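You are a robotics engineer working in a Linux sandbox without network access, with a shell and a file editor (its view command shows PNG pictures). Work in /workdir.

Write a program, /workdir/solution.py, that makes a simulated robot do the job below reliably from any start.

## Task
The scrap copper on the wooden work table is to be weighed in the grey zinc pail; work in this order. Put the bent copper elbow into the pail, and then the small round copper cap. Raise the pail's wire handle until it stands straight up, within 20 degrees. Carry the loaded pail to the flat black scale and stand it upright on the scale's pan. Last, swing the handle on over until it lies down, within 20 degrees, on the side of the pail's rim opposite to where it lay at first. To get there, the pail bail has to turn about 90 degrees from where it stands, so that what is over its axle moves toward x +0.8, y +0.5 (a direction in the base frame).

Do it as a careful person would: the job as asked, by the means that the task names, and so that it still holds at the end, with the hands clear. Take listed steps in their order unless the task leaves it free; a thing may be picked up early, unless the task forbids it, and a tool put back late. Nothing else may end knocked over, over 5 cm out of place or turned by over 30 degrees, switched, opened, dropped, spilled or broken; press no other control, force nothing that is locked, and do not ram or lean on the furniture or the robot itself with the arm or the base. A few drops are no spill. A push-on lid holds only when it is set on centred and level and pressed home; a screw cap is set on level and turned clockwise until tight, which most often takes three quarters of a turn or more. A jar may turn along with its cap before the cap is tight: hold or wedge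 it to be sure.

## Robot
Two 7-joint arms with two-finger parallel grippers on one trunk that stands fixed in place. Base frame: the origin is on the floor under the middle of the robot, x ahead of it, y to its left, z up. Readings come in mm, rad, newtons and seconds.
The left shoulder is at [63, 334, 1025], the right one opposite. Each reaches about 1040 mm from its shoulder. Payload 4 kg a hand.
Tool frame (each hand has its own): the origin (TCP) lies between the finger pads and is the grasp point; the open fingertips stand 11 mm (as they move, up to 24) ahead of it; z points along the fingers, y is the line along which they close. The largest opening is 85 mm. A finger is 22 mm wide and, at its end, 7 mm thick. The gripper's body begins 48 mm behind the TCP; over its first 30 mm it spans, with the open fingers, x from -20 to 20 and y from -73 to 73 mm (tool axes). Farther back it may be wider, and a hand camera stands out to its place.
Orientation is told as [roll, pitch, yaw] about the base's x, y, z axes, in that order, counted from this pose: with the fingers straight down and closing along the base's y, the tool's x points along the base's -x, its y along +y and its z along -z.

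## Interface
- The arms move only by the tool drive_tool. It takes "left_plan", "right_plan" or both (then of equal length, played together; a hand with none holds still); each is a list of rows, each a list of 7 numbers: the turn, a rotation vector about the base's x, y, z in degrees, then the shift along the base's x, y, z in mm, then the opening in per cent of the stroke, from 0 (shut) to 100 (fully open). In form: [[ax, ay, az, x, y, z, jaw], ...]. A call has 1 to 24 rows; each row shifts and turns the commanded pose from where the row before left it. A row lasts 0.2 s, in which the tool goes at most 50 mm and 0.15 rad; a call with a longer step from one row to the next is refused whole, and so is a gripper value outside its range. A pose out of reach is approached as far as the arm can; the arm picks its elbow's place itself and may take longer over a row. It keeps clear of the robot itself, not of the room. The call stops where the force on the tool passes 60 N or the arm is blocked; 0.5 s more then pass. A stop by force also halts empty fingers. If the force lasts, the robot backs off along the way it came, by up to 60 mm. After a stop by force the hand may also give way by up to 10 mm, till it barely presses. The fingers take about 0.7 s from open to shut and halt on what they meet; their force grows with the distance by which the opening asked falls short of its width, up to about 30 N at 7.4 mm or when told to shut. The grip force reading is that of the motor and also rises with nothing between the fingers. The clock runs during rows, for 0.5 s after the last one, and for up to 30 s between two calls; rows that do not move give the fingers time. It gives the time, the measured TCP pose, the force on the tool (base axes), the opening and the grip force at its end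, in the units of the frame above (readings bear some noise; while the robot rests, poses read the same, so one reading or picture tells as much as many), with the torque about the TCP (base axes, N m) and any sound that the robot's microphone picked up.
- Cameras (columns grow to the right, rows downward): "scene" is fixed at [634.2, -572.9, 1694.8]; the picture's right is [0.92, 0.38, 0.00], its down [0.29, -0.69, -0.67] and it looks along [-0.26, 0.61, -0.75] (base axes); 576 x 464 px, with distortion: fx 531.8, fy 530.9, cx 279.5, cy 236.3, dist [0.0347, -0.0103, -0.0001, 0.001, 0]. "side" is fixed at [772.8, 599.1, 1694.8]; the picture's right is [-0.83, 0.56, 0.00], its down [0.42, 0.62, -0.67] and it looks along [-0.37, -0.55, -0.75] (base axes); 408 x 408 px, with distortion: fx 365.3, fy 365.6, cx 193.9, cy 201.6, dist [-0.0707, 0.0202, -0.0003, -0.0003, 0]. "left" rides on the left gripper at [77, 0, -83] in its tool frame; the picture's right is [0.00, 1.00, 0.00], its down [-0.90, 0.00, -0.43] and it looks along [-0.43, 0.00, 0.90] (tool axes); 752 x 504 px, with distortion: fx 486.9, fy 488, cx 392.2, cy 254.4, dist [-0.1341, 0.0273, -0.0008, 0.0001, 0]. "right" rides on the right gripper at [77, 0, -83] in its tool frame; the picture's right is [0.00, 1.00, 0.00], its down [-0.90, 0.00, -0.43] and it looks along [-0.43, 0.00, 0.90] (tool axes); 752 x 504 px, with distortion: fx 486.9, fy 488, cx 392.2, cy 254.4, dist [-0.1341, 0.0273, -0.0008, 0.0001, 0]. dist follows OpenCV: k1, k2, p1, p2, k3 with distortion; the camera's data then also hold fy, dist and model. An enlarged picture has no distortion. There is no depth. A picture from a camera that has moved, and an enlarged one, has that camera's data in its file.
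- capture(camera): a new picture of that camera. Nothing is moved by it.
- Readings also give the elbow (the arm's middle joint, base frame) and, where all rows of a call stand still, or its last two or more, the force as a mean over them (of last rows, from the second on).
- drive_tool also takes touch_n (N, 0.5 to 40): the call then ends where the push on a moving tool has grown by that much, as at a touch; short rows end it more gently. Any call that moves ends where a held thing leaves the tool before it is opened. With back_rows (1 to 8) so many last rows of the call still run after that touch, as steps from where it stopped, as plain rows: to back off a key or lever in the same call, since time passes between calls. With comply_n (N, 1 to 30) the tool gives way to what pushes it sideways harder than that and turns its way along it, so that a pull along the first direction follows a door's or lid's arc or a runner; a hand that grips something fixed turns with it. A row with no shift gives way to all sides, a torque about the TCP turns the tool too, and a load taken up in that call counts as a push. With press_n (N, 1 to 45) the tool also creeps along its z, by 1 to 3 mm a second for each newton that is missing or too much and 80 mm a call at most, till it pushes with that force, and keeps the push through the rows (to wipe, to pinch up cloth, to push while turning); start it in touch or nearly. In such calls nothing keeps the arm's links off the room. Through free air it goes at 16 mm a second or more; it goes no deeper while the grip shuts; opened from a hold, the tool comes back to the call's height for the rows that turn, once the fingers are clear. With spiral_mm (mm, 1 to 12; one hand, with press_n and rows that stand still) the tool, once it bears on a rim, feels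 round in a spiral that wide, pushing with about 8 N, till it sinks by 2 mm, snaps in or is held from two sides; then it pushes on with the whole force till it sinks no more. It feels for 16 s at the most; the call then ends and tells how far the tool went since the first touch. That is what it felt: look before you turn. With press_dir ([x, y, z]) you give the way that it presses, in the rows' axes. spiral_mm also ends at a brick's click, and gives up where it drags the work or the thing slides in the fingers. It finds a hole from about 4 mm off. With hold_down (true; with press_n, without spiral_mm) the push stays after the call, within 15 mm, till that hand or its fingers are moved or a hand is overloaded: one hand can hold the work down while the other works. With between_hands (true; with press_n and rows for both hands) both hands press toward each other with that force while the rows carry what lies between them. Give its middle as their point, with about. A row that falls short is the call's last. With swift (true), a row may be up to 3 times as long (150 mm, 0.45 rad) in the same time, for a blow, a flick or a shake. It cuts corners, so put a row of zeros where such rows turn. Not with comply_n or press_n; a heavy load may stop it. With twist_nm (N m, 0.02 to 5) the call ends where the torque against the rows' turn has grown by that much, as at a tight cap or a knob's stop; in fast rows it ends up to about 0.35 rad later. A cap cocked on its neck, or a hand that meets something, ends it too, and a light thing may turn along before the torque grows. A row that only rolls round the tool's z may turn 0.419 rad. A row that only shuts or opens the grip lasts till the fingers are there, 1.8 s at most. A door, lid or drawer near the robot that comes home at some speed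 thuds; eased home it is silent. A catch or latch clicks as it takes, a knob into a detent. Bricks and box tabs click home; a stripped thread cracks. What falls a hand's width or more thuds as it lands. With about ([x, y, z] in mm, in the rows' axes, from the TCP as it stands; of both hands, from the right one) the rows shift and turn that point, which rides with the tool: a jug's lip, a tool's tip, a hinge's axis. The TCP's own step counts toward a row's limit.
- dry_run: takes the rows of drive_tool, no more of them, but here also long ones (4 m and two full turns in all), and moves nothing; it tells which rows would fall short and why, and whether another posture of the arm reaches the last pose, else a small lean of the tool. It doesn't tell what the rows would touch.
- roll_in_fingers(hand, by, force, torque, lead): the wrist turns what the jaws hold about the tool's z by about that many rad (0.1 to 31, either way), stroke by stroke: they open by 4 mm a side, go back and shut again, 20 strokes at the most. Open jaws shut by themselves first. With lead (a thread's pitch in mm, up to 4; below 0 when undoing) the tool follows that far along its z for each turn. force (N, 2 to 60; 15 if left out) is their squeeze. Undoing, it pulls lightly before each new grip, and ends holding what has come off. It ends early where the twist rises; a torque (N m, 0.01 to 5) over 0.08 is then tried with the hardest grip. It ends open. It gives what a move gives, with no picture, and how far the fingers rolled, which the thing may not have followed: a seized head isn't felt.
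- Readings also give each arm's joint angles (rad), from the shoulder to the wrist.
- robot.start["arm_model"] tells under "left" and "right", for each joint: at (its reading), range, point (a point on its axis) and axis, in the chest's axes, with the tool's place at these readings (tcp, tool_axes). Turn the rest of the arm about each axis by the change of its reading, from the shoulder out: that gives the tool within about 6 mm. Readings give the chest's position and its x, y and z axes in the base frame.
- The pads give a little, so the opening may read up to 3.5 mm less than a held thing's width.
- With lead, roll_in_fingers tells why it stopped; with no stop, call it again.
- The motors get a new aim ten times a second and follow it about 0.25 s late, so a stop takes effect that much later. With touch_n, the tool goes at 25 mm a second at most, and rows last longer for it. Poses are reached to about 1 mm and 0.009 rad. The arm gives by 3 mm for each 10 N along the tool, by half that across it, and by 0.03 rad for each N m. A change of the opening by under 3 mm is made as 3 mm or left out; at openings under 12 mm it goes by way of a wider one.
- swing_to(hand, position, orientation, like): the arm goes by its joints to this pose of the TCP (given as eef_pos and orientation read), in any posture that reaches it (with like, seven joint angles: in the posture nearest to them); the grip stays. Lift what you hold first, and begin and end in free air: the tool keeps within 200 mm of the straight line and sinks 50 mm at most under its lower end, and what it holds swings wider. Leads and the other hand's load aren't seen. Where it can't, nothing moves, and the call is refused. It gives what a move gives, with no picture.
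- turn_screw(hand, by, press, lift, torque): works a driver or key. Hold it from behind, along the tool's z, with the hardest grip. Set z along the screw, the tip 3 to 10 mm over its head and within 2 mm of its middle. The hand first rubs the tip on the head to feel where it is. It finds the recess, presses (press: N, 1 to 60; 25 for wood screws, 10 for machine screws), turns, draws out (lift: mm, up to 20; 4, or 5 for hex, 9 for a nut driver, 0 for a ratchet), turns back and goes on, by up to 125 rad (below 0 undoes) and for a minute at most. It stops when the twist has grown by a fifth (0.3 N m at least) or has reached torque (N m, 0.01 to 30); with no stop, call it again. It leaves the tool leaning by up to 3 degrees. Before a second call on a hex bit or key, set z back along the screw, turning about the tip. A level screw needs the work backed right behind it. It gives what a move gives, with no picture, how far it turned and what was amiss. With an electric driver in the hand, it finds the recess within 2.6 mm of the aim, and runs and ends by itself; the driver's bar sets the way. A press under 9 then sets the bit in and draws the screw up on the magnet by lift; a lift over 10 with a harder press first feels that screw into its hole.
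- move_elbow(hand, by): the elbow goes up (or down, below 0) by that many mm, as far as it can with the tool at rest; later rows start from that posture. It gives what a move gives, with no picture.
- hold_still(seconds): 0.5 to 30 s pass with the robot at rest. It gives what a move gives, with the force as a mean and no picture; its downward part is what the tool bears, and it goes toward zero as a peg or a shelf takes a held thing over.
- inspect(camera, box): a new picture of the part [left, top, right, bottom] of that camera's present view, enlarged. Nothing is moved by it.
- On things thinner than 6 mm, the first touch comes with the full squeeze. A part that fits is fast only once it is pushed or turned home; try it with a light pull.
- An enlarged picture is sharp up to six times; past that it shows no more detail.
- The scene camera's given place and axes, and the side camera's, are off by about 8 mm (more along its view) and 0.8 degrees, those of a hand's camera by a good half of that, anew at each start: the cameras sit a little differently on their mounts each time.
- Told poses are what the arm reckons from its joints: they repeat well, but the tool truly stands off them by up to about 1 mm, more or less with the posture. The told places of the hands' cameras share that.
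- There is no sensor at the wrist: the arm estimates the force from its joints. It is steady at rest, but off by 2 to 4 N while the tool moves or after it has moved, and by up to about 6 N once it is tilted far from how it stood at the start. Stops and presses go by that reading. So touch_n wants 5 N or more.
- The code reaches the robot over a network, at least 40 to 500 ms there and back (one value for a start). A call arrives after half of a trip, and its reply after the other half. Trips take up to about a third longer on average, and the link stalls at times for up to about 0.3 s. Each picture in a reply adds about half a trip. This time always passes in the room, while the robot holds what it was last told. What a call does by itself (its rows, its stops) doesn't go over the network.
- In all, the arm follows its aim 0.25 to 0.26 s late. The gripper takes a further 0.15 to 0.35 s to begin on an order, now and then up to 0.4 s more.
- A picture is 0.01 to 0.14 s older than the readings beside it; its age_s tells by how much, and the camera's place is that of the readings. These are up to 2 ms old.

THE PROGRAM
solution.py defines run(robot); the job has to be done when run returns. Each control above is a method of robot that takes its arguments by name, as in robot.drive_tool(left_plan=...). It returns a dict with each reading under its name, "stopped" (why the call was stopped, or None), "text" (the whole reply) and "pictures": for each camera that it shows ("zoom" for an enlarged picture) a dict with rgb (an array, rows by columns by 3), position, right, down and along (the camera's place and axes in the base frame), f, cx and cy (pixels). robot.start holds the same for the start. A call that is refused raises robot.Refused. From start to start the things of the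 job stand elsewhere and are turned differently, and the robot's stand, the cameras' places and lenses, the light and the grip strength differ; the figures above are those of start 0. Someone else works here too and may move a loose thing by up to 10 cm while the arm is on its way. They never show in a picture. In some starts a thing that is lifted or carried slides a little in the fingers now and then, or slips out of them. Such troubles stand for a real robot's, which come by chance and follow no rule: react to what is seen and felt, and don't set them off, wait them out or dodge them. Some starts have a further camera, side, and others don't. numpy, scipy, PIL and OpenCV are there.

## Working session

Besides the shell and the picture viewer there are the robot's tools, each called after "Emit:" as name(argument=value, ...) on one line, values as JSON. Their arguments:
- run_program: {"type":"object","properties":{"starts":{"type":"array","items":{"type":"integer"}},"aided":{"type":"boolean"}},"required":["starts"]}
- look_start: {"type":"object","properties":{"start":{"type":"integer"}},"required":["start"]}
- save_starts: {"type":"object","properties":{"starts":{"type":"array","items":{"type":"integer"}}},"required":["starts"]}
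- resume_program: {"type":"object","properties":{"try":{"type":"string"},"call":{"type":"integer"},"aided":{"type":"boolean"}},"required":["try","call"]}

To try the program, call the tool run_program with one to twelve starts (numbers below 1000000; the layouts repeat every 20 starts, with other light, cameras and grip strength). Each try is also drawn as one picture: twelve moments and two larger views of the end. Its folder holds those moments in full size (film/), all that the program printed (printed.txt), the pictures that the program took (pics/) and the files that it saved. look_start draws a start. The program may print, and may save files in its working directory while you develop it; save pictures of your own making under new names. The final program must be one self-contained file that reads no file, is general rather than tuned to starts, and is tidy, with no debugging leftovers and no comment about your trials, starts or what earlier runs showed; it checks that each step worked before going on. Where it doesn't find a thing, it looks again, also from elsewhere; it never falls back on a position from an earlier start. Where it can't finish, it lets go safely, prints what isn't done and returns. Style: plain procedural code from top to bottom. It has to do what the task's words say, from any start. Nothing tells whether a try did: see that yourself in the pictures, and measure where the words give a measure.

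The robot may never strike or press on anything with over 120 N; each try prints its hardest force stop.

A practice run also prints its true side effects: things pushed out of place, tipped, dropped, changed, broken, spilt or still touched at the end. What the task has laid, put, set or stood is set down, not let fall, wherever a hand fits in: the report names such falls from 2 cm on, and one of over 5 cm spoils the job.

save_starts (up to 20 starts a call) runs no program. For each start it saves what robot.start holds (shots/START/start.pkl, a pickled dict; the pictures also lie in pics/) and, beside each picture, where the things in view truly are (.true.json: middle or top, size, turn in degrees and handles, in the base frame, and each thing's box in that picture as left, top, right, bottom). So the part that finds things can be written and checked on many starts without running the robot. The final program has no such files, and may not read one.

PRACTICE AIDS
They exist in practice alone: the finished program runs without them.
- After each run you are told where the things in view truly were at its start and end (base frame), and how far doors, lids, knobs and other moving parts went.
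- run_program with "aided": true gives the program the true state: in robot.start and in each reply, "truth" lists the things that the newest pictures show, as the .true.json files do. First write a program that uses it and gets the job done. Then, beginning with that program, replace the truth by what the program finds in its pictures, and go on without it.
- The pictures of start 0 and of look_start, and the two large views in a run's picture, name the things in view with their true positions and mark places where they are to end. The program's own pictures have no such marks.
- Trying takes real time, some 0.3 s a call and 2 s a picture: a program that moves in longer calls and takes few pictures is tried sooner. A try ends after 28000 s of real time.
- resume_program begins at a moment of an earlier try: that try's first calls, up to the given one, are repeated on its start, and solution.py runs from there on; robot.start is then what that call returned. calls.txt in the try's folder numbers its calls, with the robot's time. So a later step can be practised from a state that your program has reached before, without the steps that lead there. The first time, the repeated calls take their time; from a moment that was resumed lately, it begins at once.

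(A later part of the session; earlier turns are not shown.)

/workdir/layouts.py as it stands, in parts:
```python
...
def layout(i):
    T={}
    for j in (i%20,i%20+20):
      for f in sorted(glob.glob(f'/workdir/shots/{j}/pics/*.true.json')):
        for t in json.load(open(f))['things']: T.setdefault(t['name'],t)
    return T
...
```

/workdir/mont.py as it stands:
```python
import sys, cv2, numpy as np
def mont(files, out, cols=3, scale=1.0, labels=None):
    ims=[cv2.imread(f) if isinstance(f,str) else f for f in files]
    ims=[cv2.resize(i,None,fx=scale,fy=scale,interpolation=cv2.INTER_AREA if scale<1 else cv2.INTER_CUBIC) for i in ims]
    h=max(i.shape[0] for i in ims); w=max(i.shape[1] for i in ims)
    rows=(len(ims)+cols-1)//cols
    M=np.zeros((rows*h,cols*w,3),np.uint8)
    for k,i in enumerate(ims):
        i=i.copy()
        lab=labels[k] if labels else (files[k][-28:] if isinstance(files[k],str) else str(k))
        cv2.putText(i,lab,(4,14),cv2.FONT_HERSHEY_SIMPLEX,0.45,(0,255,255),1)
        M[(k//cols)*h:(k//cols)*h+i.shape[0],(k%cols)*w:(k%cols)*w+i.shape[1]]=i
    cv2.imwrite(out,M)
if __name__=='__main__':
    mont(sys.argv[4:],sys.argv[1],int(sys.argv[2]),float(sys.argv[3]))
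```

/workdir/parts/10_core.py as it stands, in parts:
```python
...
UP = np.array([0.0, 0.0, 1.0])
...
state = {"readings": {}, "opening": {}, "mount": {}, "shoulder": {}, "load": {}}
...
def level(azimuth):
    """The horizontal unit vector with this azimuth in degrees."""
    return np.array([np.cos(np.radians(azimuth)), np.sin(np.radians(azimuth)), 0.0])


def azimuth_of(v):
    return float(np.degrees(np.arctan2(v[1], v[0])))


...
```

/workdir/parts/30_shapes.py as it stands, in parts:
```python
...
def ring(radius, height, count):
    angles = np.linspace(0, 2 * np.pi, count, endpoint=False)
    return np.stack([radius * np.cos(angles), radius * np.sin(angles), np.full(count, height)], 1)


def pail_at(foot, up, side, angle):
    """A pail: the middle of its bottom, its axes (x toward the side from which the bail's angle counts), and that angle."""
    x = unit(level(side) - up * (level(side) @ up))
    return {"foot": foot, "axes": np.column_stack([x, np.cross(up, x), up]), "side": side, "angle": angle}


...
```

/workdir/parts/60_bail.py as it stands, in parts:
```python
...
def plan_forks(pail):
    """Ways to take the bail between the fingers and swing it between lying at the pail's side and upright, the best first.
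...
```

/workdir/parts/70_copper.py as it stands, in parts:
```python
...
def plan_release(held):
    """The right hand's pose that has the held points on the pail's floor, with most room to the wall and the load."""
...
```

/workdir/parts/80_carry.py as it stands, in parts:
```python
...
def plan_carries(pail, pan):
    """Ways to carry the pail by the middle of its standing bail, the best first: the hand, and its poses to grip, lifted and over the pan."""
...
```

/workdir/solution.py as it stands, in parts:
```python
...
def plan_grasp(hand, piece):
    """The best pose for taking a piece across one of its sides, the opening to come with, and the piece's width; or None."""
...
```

```bash
cd /workdir && cat parts/60_bail.py parts/70_copper.py parts/80_carry.py parts/90_run.py
```

```text
FORK_WIDE, FORK_NARROW, FORK_BITE = 36.0, 15.0, 9.0


def fork_pose(pail, angle, fork, opening, bite, below=0.0):
    """The pose in which the lower pad bears the wire, with its tip reaching past it by bite.

    Also tells how squarely the pad bears, and the way across the wire into the bail.
    """
    along, z, flip = fork
    point, tangent = wire_points(pail, angle, along)
    rising = pail["axes"] @ [-np.sin(np.radians(angle)), 0.0, np.cos(np.radians(angle))]
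    normal = unit(np.cross(z, tangent))
    normal *= np.copysign(1.0, normal @ rising)
    deeper = unit(z - tangent * (z @ tangent))
    x = np.cross(flip * normal, z)
    corner = 11.0 * np.clip(x @ deeper / 0.3, -1, 1) * x
    tip = point - (WIRE_RADIUS + below) * normal + (bite - 11.0 * abs(x @ deeper) + corner @ deeper) * deeper - corner
    place = tip + opening / 2 * normal - tip_ahead(opening) * z
    return (place, np.column_stack([x, flip * normal, z])), float(normal @ rising), deeper


def fork_path(pail, fork):
    """The fork's poses: coming under the lying wire, past the rim with the wide opening, to upright with the narrow one.

    Also gives the bail's angles in the last two stretches.
    """
    under, _, deeper = fork_pose(pail, 0.0, fork, FORK_WIDE, FORK_BITE, below=7.0)
    past_rim = np.degrees(np.arcsin(27.0 / (BAIL_RADIUS * np.cos(np.radians(fork[0])))))
    handover = past_rim + 20.0
    angles = np.r_[np.linspace(0, past_rim, 4), past_rim + 10.0, handover, np.linspace(handover + 10.0, 90.0, 5)]
    entry = [shifted(under, -24.0 * deeper - 60.0 * fork[1]), shifted(under, -24.0 * deeper), under]
    low = [fork_pose(pail, angle, fork, FORK_WIDE, np.interp(angle, (past_rim, handover), (FORK_BITE, 15.0)))[0]
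           for angle in angles[:6]]
    high = [fork_pose(pail, angle, fork, FORK_NARROW, 16.0)[0] for angle in angles[6:]]
    return entry, low, high, angles


def astride(pail, angle, fork):
    """Poses before and at the standing wire, which comes midway between the wide fingers."""
    pose = fork_pose(pail, angle, fork, FORK_WIDE, 14.0, below=FORK_WIDE / 2 - WIRE_RADIUS)[0]
    return [shifted(pose, -55.0 * fork[1]), pose]


def plan_forks(pail):
    """Ways to take the bail between the fingers and swing it between lying at the pail's side and upright, the best first.

    A fork is the place along the wire, the direction of the fingers, and which of them is the lower one.
    """
    wall, plans = wall_points(pail, 84.0), []
    for along, azimuth, tilt, flip in product((0.0, -22.5, 22.5, -45.0, 45.0, -56.25, 56.25), range(-60, 76, 15), (35, 45, 55, 65), (-1, 1)):
        fork = (along, tool_axes(azimuth, tilt)[:, 2], flip)
        skew = abs(wrap(azimuth - (pail["side"] + along + 180.0)))
        squareness = min(fork_pose(pail, angle, fork, FORK_WIDE, FORK_BITE)[1] for angle in (0.0, 90.0)) if skew < 65 else 0.0
        if squareness < 0.5:
            continue
        entry, low, high, angles = fork_path(pail, fork)
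        stages = [(pose, FORK_WIDE, 0.0) for pose in entry]
        stages += zip(low + high, [FORK_WIDE] * len(low) + [FORK_NARROW] * len(high), angles)
        strains = {hand: max(strain(hand, pose) for pose, _, _ in stages[1::2]) for hand in HANDS}
        if min(strains.values()) > 1:
            continue
        room = min(min(clearance(pose, opening, wall, skip=2),
                       clearance(pose, opening, wire_points(pail, angle, np.arange(-88.0, 89, 4))[0], skip=4))
                   for pose, opening, angle in stages[2::2] + stages[-1:])
        ahead = max(extent(pose, opening, level(0)) for pose, opening, _ in stages) - pail["foot"][0]
        lowest = -max(extent(pose, opening, -UP) for pose, opening, _ in stages) - pail["foot"][2]
        if room < 1 or ahead > 110 or lowest < 60:
            continue
        cost = ((along / 56) ** 2 + (skew / 60) ** 2 + 4 * max(0.7 - squareness, 0) + max(6 - room, 0) / 8
                + max(ahead - 60, 0) / 80 + (azimuth / 90) ** 2)
        plans += [(cost + strains[hand] + 0.3 * (hand == "left"), hand, fork) for hand in HANDS if strains[hand] <= 1]
    return [plan[1:] for plan in sorted(plans, key=lambda plan: plan[0])]


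def swing_bail(robot, pail, upward, skip):
    """Raises the bail that lies at the pail's side, or lays the standing one down there; skip passes over the best ways."""
    rest(robot)
    plans = plan_forks(pail)
    for hand, fork in (plans[skip:] + plans[:skip])[:20]:
        entry, low, high, _ = fork_path(pail, fork)
        top = astride(pail, 90.0 if upward else pail["angle"], fork)
        path = (entry + low[1::2] + high[::2] + top[:1])[::1 if upward else -1]
        if can_follow(robot, hand, way_over(hand, path[0]) + path[1:]):
            break
    else:
        raise Trouble("the pail's handle is out of reach")
    state["opening"][hand] = FORK_WIDE
    if not go(robot, hand, path[0]) or pail_was_moved(robot, hand):
        return
    if upward:
        stretches = [(FORK_WIDE, entry[1:] + low), (FORK_NARROW, high)]
    else:
        stretches = [(FORK_WIDE, top[1:]), (FORK_NARROW, high[::-1]), (FORK_WIDE, low[::-1] + entry[:0:-1])]
    for opening, poses in stretches:
        if opening != state["opening"][hand]:
            set_opening(robot, hand, opening)
        if not move(robot, hand, poses, step=9.0):
            break
    if state["opening"][hand] != FORK_WIDE:
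        set_opening(robot, hand, FORK_WIDE)
    move(robot, hand, [shifted(pose_of(hand), -55.0 * fork[1])], step=15.0)


HOVER = 85.0
RELEASE_PLAY = 11.0


def plan_grasp(hand, piece):
    """The best pose for taking a piece across one of its sides, the opening to come with, and the piece's width; or None."""
    wall, best = wall_points(state["pail"]), (np.inf, None)
    for (closing, width), side, tilt in product(piece["widths"], (-90.0, 90.0), (15, 25, 35, 45)):
        azimuth = wrap(closing + side)
        axes = tool_axes(azimuth, tilt)
        along = (piece["outline"].mean(0) - piece["foot"]) @ level(azimuth) + 0.25 * (tilt - 38.0)
        corner = piece["foot"] + UP * 2.5 + level(azimuth) * along
        pose = (corner + 11.0 * axes[:, 0] - tip_ahead(width) * axes[:, 2], axes)
        effort = max(strain(hand, pose), strain(hand, shifted(pose, UP * HOVER)))
        if effort > 1 or abs(azimuth) > 110 or clearance(pose, width + 16.0, wall) < 5.0:
            continue
        ahead = extent(pose, width + 16.0, level(0)) - piece["foot"][0]
        for play in (16.0, 9.0):
            room = clearance(pose, width + play, piece["neighbours"])
            cost = (effort + max(8.0 - room, 0.0) / 2 + max(ahead - 30.0, 0.0) / 25 + 0.5 * (play < 10)
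                    + (wrap(azimuth - bearing(hand, pose[0])) / 90) ** 2 + abs(tilt - 28) / 100)
            if cost < best[0]:
                best = (cost, (pose, width + play, width))
    return best[1]


def holding(hand):
    return state["opening"][hand] == 0.0 and state["readings"][hand + "_grip_width"] > 9.0


def pick_up(robot, hand, piece):
    """Comes over the piece, looks again till it lies as expected, and takes it. Gives the piece as it lay, or None."""
    plan = plan_grasp(hand, piece)
    state["opening"][hand] = STROKE
    for _ in range(4):
        if plan is None or not go(robot, hand, shifted(plan[0], UP * HOVER), OVER_RIM):
            return None
        before, piece = piece, find_copper(look(robot, hand), piece["name"])
        plan = piece and plan_grasp(hand, piece)
        if plan and np.linalg.norm(piece["foot"] - before["foot"]) < 20.0:
            break
    else:
        return None
    pose, opening, width = plan
    state["opening"][hand] = opening
    if move(robot, hand, [shifted(pose, UP * HOVER), shifted(pose, UP * 28.0)], step=15.0):
        move(robot, hand, [pose], step=5.0, touch_n=10.0)
        if np.linalg.norm(pose_of(hand)[0] - pose[0]) < 4.5:
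            if abs(set_opening(robot, hand, 0.0) - width) < 7.0:
                state["taken from"] = pose_of(hand)
                return piece
            set_opening(robot, hand, opening)
    move(robot, hand, [shifted(pose_of(hand), UP * HOVER)], step=20.0)
    return None


def set_down(robot, hand, pose):
    """Lowers the held piece to the pose, lets go unless something was in the way, and draws up. Tells whether it let go."""
    above = pose_of(hand)
    if move(robot, hand, [shifted(pose, UP * 20.0)], step=15.0, touch_n=12.0):
        move(robot, hand, [pose], step=4.0, touch_n=7.0)
    arrived = holding(hand) and pose_of(hand)[0][2] < pose[0][2] + 24.0
    if arrived:
        set_opening(robot, hand, state["readings"][hand + "_grip_width"] + RELEASE_PLAY)
    move(robot, hand, [shifted(pose_of(hand), UP * 15.0), above], step=15.0)
    return arrived


def lay_on_table(robot, hand, pose, height):
    """Carries the held piece at that height to where the hand has this pose, and leaves it there."""
    if move(robot, hand, way_over(hand, shifted(pose, UP * 45.0), height), step=20.0):
        set_down(robot, hand, shifted(pose, UP * 1.0))


def plan_release(held):
    """The right hand's pose that has the held points on the pail's floor, with most room to the wall and the load."""
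    pail, best = state["pail"], (-np.inf, None)
    taken = [pail["foot"] + place for place in state["load"].values()]
    around = np.vstack([wall_points(pail)] + [spot + ring(22.0, 15.0, 12) for spot in taken])
    opening, toward = state["readings"]["right_grip_width"] + RELEASE_PLAY, bearing("right", pail["foot"])
    for turn, tilt in product(range(-60, 61, 20), (5, 10, 15, 20, 25)):
        axes = tool_axes(toward + turn, tilt)
        body = held @ axes.T
        height = PAIL_FLOOR + 2.0 + max(extent((np.zeros(3), axes), opening, -UP), -body[:, 2].min())
        for out in 2.2 * tilt - 24.0 + np.arange(-10.0, 10.1, 4.0):
            pose = (pail["foot"] + UP * height + level(toward + turn) * out, axes)
            places = (pose[0] + body - pail["foot"])[:, :2]
            room = min(clearance(pose, opening, around), PAIL_RADII[0] - 2.0 - np.linalg.norm(places, axis=1).max(), 10.0,
                       *(np.linalg.norm(places - place[:2], axis=1).min() - 20.0 for place in state["load"].values()))
            leaves_room = 0.1 * min(np.linalg.norm(places.mean(0)), 35.0) + 0.03 * turn * (not taken)
            merit = room + leaves_room - 3.0 * strain("right", pose)
            if merit > best[0] and strain("right", shifted(pose, UP * OVER_RIM)) < 1:
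                best = (merit, pose)
    if best[1] is None:
        raise Trouble("the pail is out of reach")
    return best[1]


def bring_to_pail(robot, piece):
    """Carries the piece in the right hand over the pail, looks where that stands now, and sets the piece on its floor.

    Gives the place from the floor's middle where it let go, or None.
    """
    place, axes = pose_of("right")
    held = (np.vstack([piece["outline"], piece["outline"] + UP * 17.0]) - place) @ axes
    move(robot, "right", [raised("right", pose_of("right"), 40.0)], step=12.0)
    for _ in range(4):
        pose, foot = plan_release(held), state["pail"]["foot"]
        above = shifted(pose, UP * OVER_RIM)
        if not (holding("right") and move(robot, "right", way_over("right", above, OVER_RIM - 10.0), step=25.0)):
            return None
        shift = pail_shift(robot, "right")
        if shift is None:
            shift = search_pail(robot, [foot[2]], foot)["foot"] - foot
        elif np.linalg.norm(shift) < 15.0 and move(robot, "right", [shifted(above, shift)]):
            if set_down(robot, "right", shifted(pose, shift)):
                return (pose[0] + pose[1] @ held.mean(0) - foot) * [1, 1, 0]
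        state["pail"] = dict(state["pail"], foot=foot + shift)
    return None


def put_back(robot, hand):
    """Lays a piece that the hand still holds where it was taken from."""
    if holding(hand):
        lay_on_table(robot, hand, state["taken from"], OVER_RIM)


def put_in_pail(robot, name):
    """The right hand puts the piece into the pail; the left one first brings it nearer if need be.

    A piece that does not show in the pail counts as in it only if it was let go there and shows nowhere else.
    """
    near, let_go_at = None, None
    for _ in range(7):
        try:
            piece = search(robot, lambda view: find_copper(view, name), name, near)
        except Trouble:
            if let_go_at is None:
                raise
            state["load"][name] = let_go_at
            return
        hand = next((hand for hand in HANDS[::-1] if plan_grasp(hand, piece)), None)
        if hand is None:
            raise Trouble(f"the {name} is out of reach")
        spot = search(robot, find_free_spot, "free spot on the table")["foot"] if hand == "left" else None
        rest(robot)
        near, piece, let_go_at = piece["foot"], pick_up(robot, hand, piece), None
        if piece is None:
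            continue
        if hand == "left":
            lay_on_table(robot, hand, shifted(pose_of(hand), spot - piece["foot"]), 45.0)
        else:
            let_go_at = bring_to_pail(robot, piece)
        put_back(robot, hand)
        study_pail(robot)
        if name in state["load"]:
            return
        near = None
    raise Trouble(f"the {name} could not be put into the pail")


CARRY_OPENING, CARRY_LIFT = 40.0, 25.0


def plan_carries(pail, pan):
    """Ways to carry the pail by the middle of its standing bail, the best first: the hand, and its poses to grip, lifted and over the pan."""
    top, tangent = wire_points(pail, pail["angle"], 0.0)
    way = pan + UP * (CARRY_LIFT + AXLE_HEIGHT + BAIL_RADIUS) - top
    wire, plans = wire_points(pail, pail["angle"], np.arange(-88.0, 89, 4))[0], []
    for azimuth, tilt, flip in product(range(-75, 91, 15), range(5, 56, 10), (-1, 1)):
        z = tool_axes(azimuth, tilt)[:, 2]
        y = flip * unit(np.cross(z, tangent))
        grip = (top - 2.0 * z, np.column_stack([np.cross(y, z), y, z]))
        if clearance(grip, CARRY_OPENING, wire) < 5.0 or clearance(grip, 4.0, wire, skip=6) < 5.0:
            continue
        poses = [grip, shifted(grip, UP * way[2]), shifted(grip, way)]
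        ahead = extent(grip, CARRY_OPENING, level(0)) - pail["foot"][0]
        cost = 2.0 * abs(y[2]) + max(ahead - 50.0, 0.0) / 60 + abs(tilt - 25) / 100
        for hand in HANDS:
            effort = max(strain(hand, pose) for pose in poses[1:])
            if effort <= 1:
                plans.append((cost + effort + 0.3 * (hand == "left"), hand, poses))
    return [plan[1:] for plan in sorted(plans, key=lambda plan: plan[0])]


def has_bail(hand):
    return 1.5 < state["readings"][hand + "_grip_width"] < 9.0


def stand_on_pan(robot, hand):
    """With the pail hanging over the scale: sees how it hangs and where the pan is now, and lowers the one onto the other."""
    for _ in range(3):
        foot = pose_of(hand)[0] - UP * (AXLE_HEIGHT + BAIL_RADIUS + 2.0)
        hanging = find_pail([look(robot, hand)], foot[2] + np.array([-12.0, -6.0, 0.0]), area_round(foot, 140.0), least=0.3)
        check_scale(robot, [other(hand)])
        way = state["scale"]["pan"] - (hanging["foot"] if hanging else foot)
        if not move(robot, hand, [shifted(pose_of(hand), way * [1, 1, 0])], step=8.0) or np.linalg.norm(way[:2]) < 25.0:
            break
    lower(robot, hand, -way[2])


def lower(robot, hand, height):
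    """Lowers the hanging pail by the height, or till it stands."""
    if has_bail(hand):
        move(robot, hand, [shifted(pose_of(hand), -UP * (height + 1.5))], step=3.0, touch_n=7.0)


def carry_pail(robot):
    """Takes the pail by its standing bail and stands it on the pan. It lets go early where a step goes amiss."""
    state["scale"] = search(robot, find_scale, "scale")
    rest(robot)
    pail = state["pail"]
    for hand, (grip, lifted, over_pan) in plan_carries(pail, state["scale"]["pan"])[:20]:
        before = shifted(grip, -60.0 * grip[1][:, 2])
        if can_follow(robot, hand, way_over(hand, before) + [grip, lifted, over_pan]):
            break
    else:
        raise Trouble("the pail cannot be carried to the scale")
    state["opening"][hand] = CARRY_OPENING
    if not go(robot, hand, before) or pail_was_moved(robot, hand):
        return
    if move(robot, hand, [grip], step=12.0):
        set_opening(robot, hand, 0.0)
        if has_bail(hand) and move(robot, hand, [lifted], step=6.0) and move(robot, hand, [over_pan], step=12.0):
            stand_on_pan(robot, hand)
        elif has_bail(hand):
            move(robot, hand, [shifted(grip, UP * (pose_of(hand)[0] - grip[0])[2])], step=12.0)
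            lower(robot, hand, (pose_of(hand)[0] - grip[0])[2])
    set_opening(robot, hand, CARRY_OPENING)
    state["pail"] = dict(pail, foot=np.r_[pose_of(hand)[0][:2], pail["foot"][2]])
    move(robot, hand, [shifted(pose_of(hand), -60.0 * grip[1][:, 2])], step=15.0)


def prepare(robot):
    """Takes the arms to rest, checks the hand cameras' mounts, and finds the pail, the table's height and the scale."""
    note(robot.start)
    chest, chest_axes = np.array(robot.start["chest position"]), np.array(robot.start["chest axes"])
    state["table"] = USUAL_TABLE_HEIGHT
    for hand in HANDS:
        state["opening"][hand] = STROKE
        state["shoulder"][hand] = chest + robot.start["arm_model"][hand]["point"][1] @ chest_axes
    rest(robot)
    for hand in HANDS:
        state["mount"][hand] = find_mount([robot.start["pictures"][hand], robot.capture(camera=hand)["pictures"][hand]])[0]
    study_pail(robot)
    state["table"] = state["pail"]["foot"][2]
    state["scale"] = search(robot, find_scale, "scale")


def stands_on_pan(within):
    offset = state["pail"]["foot"] - state["scale"]["pan"]
    return np.linalg.norm(offset[:2]) < within and abs(offset[2]) < 7.0 and state["pail"]["axes"][2, 2] > 0.997


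def weigh(robot):
    """Raises the bail, carries the pail to the pan and lays the bail over, each till a look shows that it worked."""
    tries = {"raise": 0, "carry": 0, "lay": 0}
    while max(tries.values()) < 6:
        pail = state["pail"]
        placed = stands_on_pan(25.0 if tries["lay"] or tries["carry"] > 2 else 12.0)
        if placed and pail["angle"] > 160.0:
            return
        if not 45.0 < pail["angle"] < 135.0:
            swing_bail(robot, pail if pail["angle"] < 90.0 else from_other_side(pail), True, tries["raise"] // 2)
            tries["raise"] += 1
        elif not placed:
            carry_pail(robot)
            rest(robot)
            check_scale(robot)
            tries["carry"] += 1
        else:
            swing_bail(robot, from_other_side(pail), False, tries["lay"])
            tries["lay"] += 1
        study_pail(robot)
    raise Trouble("the pail and its handle would not stay as they were put")


def left_undone():
    pail = state.get("pail")
    steps = [(f"the {name} in the pail", name in state["load"]) for name in PIECES]
    steps += [("the pail on the scale's pan", "scale" in state and stands_on_pan(25.0)),
              ("the handle laid over on the other side", pail is not None and pail["angle"] > 160.0)]
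    return [step for step, done in steps if not done]


def run(robot):
    try:
        prepare(robot)
        for name in PIECES:
            put_in_pail(robot, name)
        weigh(robot)
    except (Trouble, robot.Refused) as trouble:
        print("Stopped:", trouble)
        for hand in HANDS:
            put_back(robot, hand)
    rest(robot)
    undone = left_undone()
    print("Not done: " + "; ".join(undone) + "." if undone else "Done: the copper is in the pail on the scale, with the handle laid over.")
```

```bash
cd /workdir && cat lib.py layouts.py events.py && python layouts.py && ls runs | tail -15 && cat runs/023_start36/printed.txt && ls runs/023_start36
```

```text
import glob,pickle,json,sys
import numpy as np
for _f in sorted(glob.glob('/workdir/parts/*.py')): exec(compile(open(_f).read(),_f,'exec'))
from mont import mont
np.set_printoptions(suppress=True,precision=2,linewidth=200)
import json,glob,numpy as np
def layout(i):
    T={}
    for j in (i%20,i%20+20):
      for f in sorted(glob.glob(f'/workdir/shots/{j}/pics/*.true.json')):
        for t in json.load(open(f))['things']: T.setdefault(t['name'],t)
    return T
if __name__=='__main__':
  for i in range(20):
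    T=layout(i); g=lambda n,k='centre':T.get(n,{}).get(k,[0,0])
    b=T.get('pail bail')
    d=np.array(b['handles'][0])-b['pivot'] if b else [0,0]
    print(i,g('zinc pail')[:2],round(np.degrees(np.arctan2(d[1],d[0]))),'scale',g('kitchen scale')[:2],'elbow',g('copper elbow')[:2],g('copper elbow','yaw'),'cap',g('pipe cap')[:2])
import glob,json,pickle,sys,numpy as np
for run in sys.argv[1:]:
    L=pickle.load(open(run+'/log.pkl','rb')); out=[]; st=int(run.split('start')[1].strip('/'))%20; last={}
    for f in glob.glob(f'shots/{st}/pics/*.true.json'):
        J=json.load(open(f)); J=J if isinstance(J,list) else J['things']
        for t in J: last[t['name']]=(0,np.array(t.get('centre',t.get('top'))))
    for i,v in enumerate(L):
        for n,t in v['T'].items():
            c=np.array(t.get('centre',t.get('top')))
            if n in last and np.linalg.norm(c-last[n][1])>6 and 'bail' not in n and 'button' not in n:
                w=[x['where'].split('/')[0][:10] for x in L[last[n][0]:i+1]]
                if n in('copper elbow','pipe cap') and np.linalg.norm((c-np.array(v['K']['zinc pail']['centre']))[:2])<90: pass
                elif n in('copper elbow','pipe cap') and c[2]>950: pass
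                elif n=='zinc pail' and ('stand_on_p' in w or 'check_scal' in w): pass
                else: out.append(f"  {n} view {last[n][0]}->{i} {last[n][1]} -> {c} {w[0]}..{w[-1]}")
            last[n]=(i,c)
    print(run,len(L),'views'); print('\n'.join(out)) if out else None
0 [579.0, -210.0] -148 scale [620.0, 20.0] elbow [466.0, 270.0] 144.0 cap [548.0, 402.0]
1 [565.0, -264.0] 103 scale [620.0, 20.0] elbow [551.0, 271.0] -124.0 cap [564.0, 152.0]
2 [579.0, -203.0] 97 scale [620.0, 20.0] elbow [465.0, 161.0] 161.0 cap [452.0, 230.0]
3 [698.0, -140.0] 9 scale [620.0, 70.0] elbow [477.0, 265.0] -159.0 cap [458.0, 131.0]
4 [685.0, -200.0] -150 scale [620.0, 20.0] elbow [463.0, 395.0] -3.0 cap [461.0, 281.0]
5 [636.0, -243.0] -5 scale [620.0, -30.0] elbow [473.0, -80.0] -62.0 cap [566.0, 325.0]
6 [631.0, -257.0] 19 scale [620.0, 20.0] elbow [472.0, 399.0] -61.0 cap [598.0, 162.0]
7 [683.0, -237.0] 163 scale [620.0, 20.0] elbow [585.0, 194.0] 49.0 cap [595.0, 375.0]
8 [586.0, -248.0] -92 scale [0, 0] elbow [646.0, 250.0] -163.0 cap [642.0, 166.0]
9 [561.0, -202.0] -12 scale [620.0, 20.0] elbow [572.0, 360.0] 114.0 cap [537.0, 159.0]
10 [688.0, -173.0] 87 scale [620.0, 20.0] elbow [478.0, 53.0] -2.0 cap [600.0, 272.0]
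11 [751.0, -158.0] 41 scale [670.0, 70.0] elbow [634.0, 309.0] -47.0 cap [599.0, 198.0]
12 [611.0, -220.0] 69 scale [620.0, 20.0] elbow [513.0, 259.0] 118.0 cap [564.0, 244.0]
13 [600.0, -187.0] 178 scale [620.0, 20.0] elbow [578.0, 233.0] -16.0 cap [554.0, 138.0]
14 [529.0, -255.0] -12 scale [620.0, -30.0] elbow [526.0, 129.0] 68.0 cap [458.0, 230.0]
15 [703.0, -208.0] -152 scale [620.0, 20.0] elbow [528.0, 238.0] -119.0 cap [470.0, 34.0]
16 [621.0, -151.0] -64 scale [620.0, 70.0] elbow [600.0, 471.0] -96.0 cap [464.0, 218.0]
17 [588.0, -249.0] 153 scale [670.0, 20.0] elbow [633.0, 155.0] 41.0 cap [593.0, 411.0]
18 [662.0, -215.0] 164 scale [0, 0] elbow [537.0, 251.0] -45.0 cap [647.0, 348.0]
19 [570.0, -194.0] 122 scale [620.0, 70.0] elbow [514.0, 201.0] 96.0 cap [594.0, 245.0]
022_start25
022_start26
022_start27
022_start28
022_start29
023_start30
023_start31
023_start32
023_start33
023_start34
023_start35
023_start36
023_start37
023_start38
023_start39
Done: the copper is in the pail on the scale, with the handle laid over.
32 views
calls.txt
film
film.png
log.pkl
pics
printed.txt
solution.py
```

```bash
cd /workdir && cat > reach.py <<'EOF'
from lib import *
from layouts import layout
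import time
rng=np.random.default_rng(int(sys.argv[1]))
state['shoulder']={'left':np.array([63,334,1025.]),'right':np.array([63,-334,1025.])}
state['table']=860.
state['readings']={'right_grip_width':18.0}
n=0
for i in range(int(sys.argv[2])):
    T=layout(i%20); b=T['pail bail']; d=np.array(b['handles'][0])-b['pivot']; side=azimuth_of(d)
    sc=T.get('kitchen scale',{'centre':[620,20,0]})['centre']; pan=np.array([sc[0]+18,sc[1],878.])
    while True:
        sh=level(rng.uniform(0,360))*rng.uniform(70,100)
        foot=np.r_[T['zinc pail']['centre'][:2],860.]+sh
        if 500<foot[0]<780 and foot[1]<sc[1]-85-72: break
    pail=pail_at(foot,UP,side,0.0); state['pail']=pail; state['load']={}
    f=plan_forks(pail); c=plan_carries(dict(pail,angle=90.),pan)
    held=np.vstack([ring(20,0,12)@np.eye(3)+[0,0,12],ring(20,0,12)+[0,0,0]])
    try: plan_release(held); r=1
    except Trouble: r=0
    if not f or not c or not r or len(f)<4: print(i%20,np.round(foot),round(side),'forks',len(f),'carries',len(c),'release',r)
    n+=1
print(n)
EOF
time (python reach.py 1 40 & python reach.py 2 40; wait)
```

```text
3 [766. -91. 860.] 9 forks 3 carries 70 release 1
40
5 [ 725. -265.  860.] -5 forks 3 carries 81 release 1
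40
real	0m50.589s
user	1m37.793s
sys	0m2.116s
```

```bash
cd /workdir && ls parts
cat > ex11.py <<'EOF'

# ---- fault injection (dev only): wrong beliefs, once per step
_rng = np.random.default_rng(0); _done = set()
def _once(key):
    if key in _done: return False
    _done.add(key); return True
def _off(ok=lambda s: True):
    while True:
        s = level(_rng.uniform(0, 360)) * _rng.uniform(40, 100)
        if ok(s): return s
def _pail_off(key):
    p = state['pail']; pan = state['scale']['pan']
    s = _off(lambda s: 500 < (p['foot'] + s)[0] < 750 and (p['foot'] + s)[1] < pan[1] - 160)
    print('inject', key, np.round(s), round(state['readings']['time'])); state['pail'] = dict(p, foot=p['foot'] + s)
_pick = pick_up
def pick_up(robot, hand, piece):
    if _once('piece' + piece['name']):
        s = _off(lambda s: 450 < (piece['foot'] + s)[0] < 600 and plan_grasp(hand, dict(piece, foot=piece['foot'] + s, outline=piece['outline'] + s)))
        print('inject', piece['name'], np.round(s), round(state['readings']['time']))
        piece = dict(piece, foot=piece['foot'] + s, outline=piece['outline'] + s, neighbours=piece['neighbours'][:0])
    return _pick(robot, hand, piece)
_bring = bring_to_pail
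def bring_to_pail(robot, piece):
    if _once('bring' + piece['name']): _pail_off('bring')
    return _bring(robot, piece)
_swing = swing_bail
def swing_bail(robot, pail, upward, skip):
    if upward and _once('swing'):
        _pail_off('swing'); pail = dict(pail, foot=state['pail']['foot'])
    return _swing(robot, pail, upward, skip)
_carry = carry_pail
def carry_pail(robot):
    if _once('carry'): _pail_off('carry')
    return _carry(robot)
_run1 = run
def run(robot):
    global _rng
    _rng = np.random.default_rng(int(robot.start['pictures']['scene']['rgb'].sum()))
    _run1(robot)
EOF
cat parts/*.py ex10.py ex11.py > solution.py && python -c "import solution"
```

```text
10_core.py
20_camera.py
30_shapes.py
40_travel.py
50_find.py
55_search.py
60_bail.py
70_copper.py
80_carry.py
90_run.py
```

Emit:
run_program(starts=[40,41,42,43,44,45], aided=true)

```text
start 40: the program ran to its end; ended at 278 s after 144 calls; force stops 0; side effects: none; picture: runs/024_start40/film.png
truly, at the start (base frame, mm): copper elbow middle [466.0, 270.0, 869.0], turned 144.0 degrees; zinc pail middle [579.0, -210.0, 930.0], turned 122.0 degrees; pipe cap middle [548.0, 402.0, 867.0], turned 22.0 degrees; pail bail middle [528.0, -243.0, 986.0], turned to -0.0 degrees (shut 0.0, open 180.0); kitchen scale pan top [638.0, 20.0, 878.0], turned -90.0 degrees; kitchen scale tare button middle [534.0, -35.0, 879.0], slid to -0.0 (shut 0.0, open 2.0); thread tape middle [510.0, 330.0, 867.0], turned 6.0 degrees; kitchen scale middle [620.0, 20.0, 869.0], turned -90.0 degrees; filter flush valve middle [826.0, -204.0, 1210.0], turned to 0.0 degrees (shut 0.0, open 90.0)
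truly, at the end (base frame, mm): copper elbow middle [642.0, 40.0, 891.0], turned 163.0 degrees; zinc pail middle [636.0, 16.0, 948.0], turned 123.0 degrees; pipe cap middle [660.0, 3.0, 889.0], turned -53.0 degrees; pail bail middle [687.0, 49.0, 1004.0], turned to 180.0 degrees (shut 0.0, open 180.0); kitchen scale pan top [638.0, 20.0, 878.0], turned -90.0 degrees; spin dryer lid middle [779.0, 420.0, 1207.0], turned to -0.0 degrees (shut 0.0, open 95.0); main water valve middle [826.0, -400.0, 1160.0], turned to 90.0 degrees (shut 0.0, open 90.0); filter flush valve middle [826.0, -204.0, 1210.0], turned to 0.0 degrees (shut 0.0, open 90.0); elbows drawer middle [914.0, 382.0, 1543.0], slid to 0.0 (shut 0.0, open 110.0); caps drawer middle [914.0, 257.0, 1543.0], slid to -0.0 (shut 0.0, open 110.0); spin button middle [630.0, 380.0, 948.0], slid to -0.0 (shut 0.0, open 3.0); washers drawer middle [914.0, 507.0, 1543.0], slid to -0.0 (shut 0.0, open 110.0)
truly, parts that move: pail bail turns from 0 (shut) to 180 (open) degrees: -0 at the start, -0 to 180 on the way, 180 at the end; kitchen scale tare button slides from 0 (shut) to 2 (open) mm: -0 at the start, -0 to -0 on the way, -0 at the end; filter flush valve turns from 0 (shut) to 90 (open) degrees: 0 at the start, 0 to 0 on the way, 0 at the end; spin dryer lid turns from 0 (shut) to 95 (open) degrees: -0 at the start, -0 to -0 on the way, -0 at the end; elbows drawer slides from 0 (shut) to 110 (open) mm: 0 at the start, 0 to 0 on the way, 0 at the end; caps drawer slides from 0 (shut) to 110 (open) mm: -0 at the start, -0 to -0 on the way, -0 at the end; washers drawer slides from 0 (shut) to 110 (open) mm: -0 at the start, -0 to -0 on the way, -0 at the end; main water valve turns from 0 (shut) to 90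 (open) degrees: 90 at the start, 90 to 90 on the way, 90 at the end
inject elbow [ 42. -19.   0.] 24
inject bring [13. 54.  0.] 40
inject cap [ 31. -44.   0.] 81
inject bring [ 90. -16.   0.] 94
inject swing [-61.  51.   0.] 129
inject carry [ 24. -53.   0.] 178
Done: the copper is in the pail on the scale, with the handle laid over.
45 views

start 41: the program ran to its end; ended at 303 s after 144 calls; force stops 0; side effects: none; picture: runs/024_start41/film.png
truly, at the start (base frame, mm): copper elbow middle [551.0, 271.0, 869.0], turned -124.0 degrees; zinc pail middle [565.0, -264.0, 930.0], turned 13.0 degrees; pipe cap middle [564.0, 152.0, 867.0], turned -44.0 degrees; pail bail middle [551.0, -205.0, 986.0], turned to -0.0 degrees (shut 0.0, open 180.0); kitchen scale pan top [638.0, 20.0, 878.0], turned -90.0 degrees; kitchen scale tare button middle [534.0, -35.0, 879.0], slid to -0.0 (shut 0.0, open 2.0); kitchen scale middle [620.0, 20.0, 869.0], turned -90.0 degrees; thread tape middle [510.0, 330.0, 867.0], turned 6.0 degrees
truly, at the end (base frame, mm): copper elbow middle [656.0, 50.0, 891.0], turned -120.0 degrees; zinc pail middle [639.0, 22.0, 948.0], turned 13.0 degrees; pipe cap middle [660.0, -6.0, 889.0], turned -129.0 degrees; pail bail middle [653.0, -38.0, 1004.0], turned to 180.0 degrees (shut 0.0, open 180.0); kitchen scale pan top [638.0, 20.0, 878.0], turned -90.0 degrees; spin dryer lid middle [779.0, 420.0, 1207.0], turned to -0.0 degrees (shut 0.0, open 95.0); main water valve middle [826.0, -400.0, 1160.0], turned to 90.0 degrees (shut 0.0, open 90.0); filter flush valve middle [826.0, -204.0, 1210.0], turned to 0.0 degrees (shut 0.0, open 90.0); spin button middle [630.0, 380.0, 948.0], slid to -0.0 (shut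 0.0, open 3.0)
truly, parts that move: pail bail turns from 0 (shut) to 180 (open) degrees: -0 at the start, -0 to 180 on the way, 180 at the end; kitchen scale tare button slides from 0 (shut) to 2 (open) mm: -0 at the start, -0 to -0 on the way, -0 at the end; spin dryer lid turns from 0 (shut) to 95 (open) degrees: -0 at the start, -0 to -0 on the way, -0 at the end; spin button slides from 0 (shut) to 3 (open) mm: -0 at the start, -0 to -0 on the way, -0 at the end; filter flush valve turns from 0 (shut) to 90 (open) degrees: 0 at the start, 0 to 0 on the way, 0 at the end; main water valve turns from 0 (shut) to 90 (open) degrees: 90 at the start, 90 to 90 on the way, 90 at the end; pump motor fan turns from 0 (shut) to 360 (open) degrees: 0 at the start, 0 to 0 on the way, 0 at the end; tester switch slides from 0 (shut) to 12 (open) mm: 0 at the start, 0 to 0 on the way, 0 at the end
inject elbow [-52.  35.   0.] 31
inject bring [-55.  55.   0.] 61
inject cap [-43.  -2.   0.] 96
inject bring [41. 19.  0.] 110
inject swing [-43. -76.   0.] 144
inject carry [13. 83.  0.] 197
Done: the copper is in the pail on the scale, with the handle laid over.
44 views

start 42: the program ran to its end; ended at 309 s after 148 calls; force stops 0; side effects: none; picture: runs/024_start42/film.png
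truly, at the start (base frame, mm): copper elbow middle [465.0, 161.0, 869.0], turned 161.0 degrees; zinc pail middle [579.0, -203.0, 930.0], turned 7.0 degrees; pipe cap middle [452.0, 230.0, 867.0], turned 65.0 degrees; pail bail middle [572.0, -143.0, 986.0], turned to -0.0 degrees (shut 0.0, open 180.0); kitchen scale pan top [638.0, 20.0, 878.0], turned -90.0 degrees; kitchen scale tare button middle [534.0, -35.0, 879.0], slid to -0.0 (shut 0.0, open 2.0); kitchen scale middle [620.0, 20.0, 869.0], turned -90.0 degrees; thread tape middle [510.0, 330.0, 867.0], turned 6.0 degrees
truly, at the end (base frame, mm): copper elbow middle [650.0, 46.0, 891.0], turned -106.0 degrees; zinc pail middle [642.0, 17.0, 948.0], turned 8.0 degrees; pipe cap middle [664.0, -4.0, 889.0], turned 35.0 degrees; pail bail middle [650.0, -43.0, 1004.0], turned to 180.0 degrees (shut 0.0, open 180.0); kitchen scale pan top [638.0, 20.0, 878.0], turned -90.0 degrees; spin dryer lid middle [780.0, 420.0, 1207.0], turned to -0.0 degrees (shut 0.0, open 95.0); main water valve middle [826.0, -400.0, 1160.0], turned to 90.0 degrees (shut 0.0, open 90.0); filter flush valve middle [826.0, -204.0, 1210.0], turned to 0.0 degrees (shut 0.0, open 90.0); spin button middle [631.0, 380.0, 948.0], slid to -0.0 (shut 0.0, open 3.0)
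truly, parts that move: pail bail turns from 0 (shut) to 180 (open) degrees: -0 at the start, -0 to 180 on the way, 180 at the end; kitchen scale tare button slides from 0 (shut) to 2 (open) mm: -0 at the start, -0 to -0 on the way, -0 at the end; spin dryer lid turns from 0 (shut) to 95 (open) degrees: -0 at the start, -0 to -0 on the way, -0 at the end; spin button slides from 0 (shut) to 3 (open) mm: -0 at the start, -0 to -0 on the way, -0 at the end; main water valve turns from 0 (shut) to 90 (open) degrees: 90 at the start, 90 to 90 on the way, 90 at the end; filter flush valve turns from 0 (shut) to 90 (open) degrees: 0 at the start, 0 to 0 on the way, 0 at the end; tester switch slides from 0 (shut) to 12 (open) mm: 0 at the start, 0 to 0 on the way, 0 at the end; pump motor fan turns from 0 (shut) to 360 (open) degrees: 0 at the start, 0 to 0 on the way, 0 at the end
inject elbow [42. 40.  0.] 26
inject bring [-39. -54.   0.] 55
inject cap [28. 49.  0.] 91
inject bring [65. 41.  0.] 122
inject swing [-42. -84.   0.] 159
inject carry [ 22. -88.   0.] 209
Done: the copper is in the pail on the scale, with the handle laid over.
46 views

start 43: the program ran to its end; ended at 333 s after 155 calls; force stops 0; side effects: none; picture: runs/024_start43/film.png
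truly, at the start (base frame, mm): copper elbow middle [477.0, 265.0, 869.0], turned -159.0 degrees; zinc pail middle [698.0, -140.0, 930.0], turned -80.0 degrees; pipe cap middle [458.0, 131.0, 867.0], turned 58.0 degrees; pail bail middle [758.0, -130.0, 986.0], turned to -0.0 degrees (shut 0.0, open 180.0); kitchen scale pan top [638.0, 70.0, 878.0], turned -90.0 degrees; kitchen scale tare button middle [534.0, 15.0, 879.0], slid to -0.0 (shut 0.0, open 2.0)
truly, at the end (base frame, mm): copper elbow middle [652.0, 103.0, 891.0], turned -109.0 degrees; zinc pail middle [644.0, 72.0, 948.0], turned -81.0 degrees; pipe cap middle [672.0, 59.0, 889.0], turned 55.0 degrees; pail bail middle [583.0, 63.0, 1004.0], turned to 180.0 degrees (shut 0.0, open 180.0); kitchen scale pan top [638.0, 70.0, 878.0], turned -90.0 degrees; spin dryer lid middle [780.0, 470.0, 1207.0], turned to -0.0 degrees (shut 0.0, open 95.0); main water valve middle [826.0, -350.0, 1160.0], turned to 90.0 degrees (shut 0.0, open 90.0); filter flush valve middle [826.0, -154.0, 1210.0], turned to 0.0 degrees (shut 0.0, open 90.0); caps drawer middle [914.0, 307.0, 1543.0], slid to -0.0 (shut 0.0, open 110.0); elbows drawer middle [914.0, 432.0, 1543.0], slid to 0.0 (shut 0.0, open 110.0); spin button middle [631.0, 430.0, 948.0], slid to -0.0 (shut 0.0, open 3.0)
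truly, parts that move: pail bail turns from 0 (shut) to 180 (open) degrees: -0 at the start, -0 to 180 on the way, 180 at the end; kitchen scale tare button slides from 0 (shut) to 2 (open) mm: -0 at the start, -0 to -0 on the way, -0 at the end; spin dryer lid turns from 0 (shut) to 95 (open) degrees: -0 at the start, -0 to -0 on the way, -0 at the end; spin button slides from 0 (shut) to 3 (open) mm: -0 at the start, -0 to -0 on the way, -0 at the end; caps drawer slides from 0 (shut) to 110 (open) mm: -0 at the start, -0 to -0 on the way, -0 at the end; elbows drawer slides from 0 (shut) to 110 (open) mm: 0 at the start, 0 to 0 on the way, 0 at the end; filter flush valve turns from 0 (shut) to 90 (open) degrees: 0 at the start, 0 to 0 on the way, 0 at the end; main water valve turns from 0 (shut) to 90 (open) degrees: 90 at the start, 90 to 90 on the way, 90 at the end
inject elbow [ 31. -54.   0.] 28
inject bring [-59. -46.   0.] 58
inject cap [59. 68.  0.] 94
inject bring [-48. -18.   0.] 122
inject swing [-38.  26.   0.] 153
inject carry [ 35. -47.   0.] 211
Done: the copper is in the pail on the scale, with the handle laid over.
47 views

start 44: the program ran to its end; ended at 286 s after 147 calls; force stops 0; side effects: none; picture: runs/024_start44/film.png
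truly, at the start (base frame, mm): copper elbow middle [463.0, 395.0, 869.0], turned -3.0 degrees; zinc pail middle [685.0, -200.0, 930.0], turned 120.0 degrees; pipe cap middle [461.0, 281.0, 867.0], turned -67.0 degrees; pail bail middle [632.0, -231.0, 986.0], turned to -0.0 degrees (shut 0.0, open 180.0); kitchen scale pan top [638.0, 20.0, 878.0], turned -90.0 degrees; kitchen scale tare button middle [534.0, -35.0, 879.0], slid to -0.0 (shut 0.0, open 2.0); thread tape middle [510.0, 330.0, 867.0], turned 6.0 degrees; kitchen scale middle [620.0, 20.0, 869.0], turned -90.0 degrees
truly, at the end (base frame, mm): copper elbow middle [642.0, 60.0, 891.0], turned -14.0 degrees; zinc pail middle [637.0, 30.0, 948.0], turned 120.0 degrees; pipe cap middle [660.0, 5.0, 889.0], turned -149.0 degrees; pail bail middle [690.0, 61.0, 1004.0], turned to 180.0 degrees (shut 0.0, open 180.0); kitchen scale pan top [638.0, 20.0, 878.0], turned -90.0 degrees; spin dryer lid middle [780.0, 420.0, 1207.0], turned to -0.0 degrees (shut 0.0, open 95.0); main water valve middle [826.0, -400.0, 1160.0], turned to 90.0 degrees (shut 0.0, open 90.0); filter flush valve middle [826.0, -204.0, 1210.0], turned to 0.0 degrees (shut 0.0, open 90.0); spin button middle [631.0, 380.0, 948.0], slid to -0.0 (shut 0.0, open 3.0)
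truly, parts that move: pail bail turns from 0 (shut) to 180 (open) degrees: -0 at the start, -0 to 180 on the way, 180 at the end; kitchen scale tare button slides from 0 (shut) to 2 (open) mm: -0 at the start, -0 to -0 on the way, -0 at the end; spin dryer lid turns from 0 (shut) to 95 (open) degrees: -0 at the start, -0 to -0 on the way, -0 at the end; spin button slides from 0 (shut) to 3 (open) mm: -0 at the start, -0 to -0 on the way, -0 at the end; filter flush valve turns from 0 (shut) to 90 (open) degrees: 0 at the start, 0 to 0 on the way, 0 at the end; main water valve turns from 0 (shut) to 90 (open) degrees: 90 at the start, 90 to 90 on the way, 90 at the end; tester switch slides from 0 (shut) to 12 (open) mm: 0 at the start, 0 to 0 on the way, 0 at the end; dehumidifier switch turns from 0 (shut) to 50 (open) degrees: -0 at the start, -0 to -0 on the way, -0 at the end
inject elbow [ 33. -40.   0.] 24
inject bring [ 44. -54.   0.] 40
inject cap [ 1. 49.  0.] 74
inject bring [ 55. -50.   0.] 100
inject swing [ 13. -67.   0.] 136
inject carry [-11. -55.   0.] 186
Done: the copper is in the pail on the scale, with the handle laid over.
46 views

start 45: the program ran to its end; ended at 279 s after 146 calls; force stops 0; side effects: none; picture: runs/024_start45/film.png
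truly, at the start (base frame, mm): copper elbow middle [473.0, -80.0, 869.0], turned -62.0 degrees; zinc pail middle [636.0, -243.0, 930.0], turned -95.0 degrees; pipe cap middle [566.0, 325.0, 867.0], turned -106.0 degrees; pail bail middle [697.0, -248.0, 986.0], turned to -0.0 degrees (shut 0.0, open 180.0); kitchen scale pan top [638.0, -30.0, 878.0], turned -90.0 degrees; kitchen scale tare button middle [534.0, -85.0, 879.0], slid to -0.0 (shut 0.0, open 2.0); kitchen scale middle [620.0, -30.0, 869.0], turned -90.0 degrees; thread tape middle [510.0, 280.0, 867.0], turned 6.0 degrees; drip jug middle [712.0, 157.0, 915.0], turned -160.0 degrees; spin button middle [631.0, 330.0, 948.0], slid to -0.0 (shut 0.0, open 3.0); filter flush valve middle [826.0, -254.0, 1210.0], turned to 0.0 degrees (shut 0.0, open 90.0)
truly, at the end (base frame, mm): copper elbow middle [651.0, 1.0, 891.0], turned -25.0 degrees; zinc pail middle [637.0, -30.0, 948.0], turned -96.0 degrees; pipe cap middle [655.0, -53.0, 889.0], turned 156.0 degrees; pail bail middle [577.0, -23.0, 1004.0], turned to 180.0 degrees (shut 0.0, open 180.0); kitchen scale pan top [638.0, -30.0, 878.0], turned -90.0 degrees; spin dryer lid middle [780.0, 370.0, 1207.0], turned to -0.0 degrees (shut 0.0, open 95.0); filter flush valve middle [826.0, -254.0, 1210.0], turned to 0.0 degrees (shut 0.0, open 90.0); main water valve middle [826.0, -450.0, 1160.0], turned to 90.0 degrees (shut 0.0, open 90.0); elbows drawer middle [914.0, 332.0, 1543.0], slid to 0.0 (shut 0.0, open 110.0); washers drawer middle [914.0, 457.0, 1543.0], slid to -0.0 (shut 0.0, open 110.0); spin button middle [631.0, 330.0, 948.0], slid to -0.0 (shut 0.0, open 3.0); caps drawer middle [914.0, 207.0, 1543.0], slid to -0.0 (shut 0.0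, open 110.0)
truly, parts that move: pail bail turns from 0 (shut) to 180 (open) degrees: -0 at the start, -0 to 180 on the way, 180 at the end; kitchen scale tare button slides from 0 (shut) to 2 (open) mm: -0 at the start, -0 to -0 on the way, -0 at the end; spin button slides from 0 (shut) to 3 (open) mm: -0 at the start, -0 to -0 on the way, -0 at the end; filter flush valve turns from 0 (shut) to 90 (open) degrees: 0 at the start, 0 to 0 on the way, 0 at the end; spin dryer lid turns from 0 (shut) to 95 (open) degrees: -0 at the start, -0 to -0 on the way, -0 at the end; elbows drawer slides from 0 (shut) to 110 (open) mm: 0 at the start, 0 to 0 on the way, 0 at the end; washers drawer slides from 0 (shut) to 110 (open) mm: -0 at the start, -0 to -0 on the way, -0 at the end; caps drawer slides from 0 (shut) to 110 (open) mm: -0 at the start, -0 to -0 on the way, -0 at the end
inject elbow [50.  8.  0.] 31
inject bring [-51. -55.   0.] 52
inject cap [17. 57.  0.] 82
inject bring [-35.  31.   0.] 108
inject swing [31. 42.  0.] 139
inject carry [ 32. -37.   0.] 182
Done: the copper is in the pail on the scale, with the handle laid over.
46 views
```

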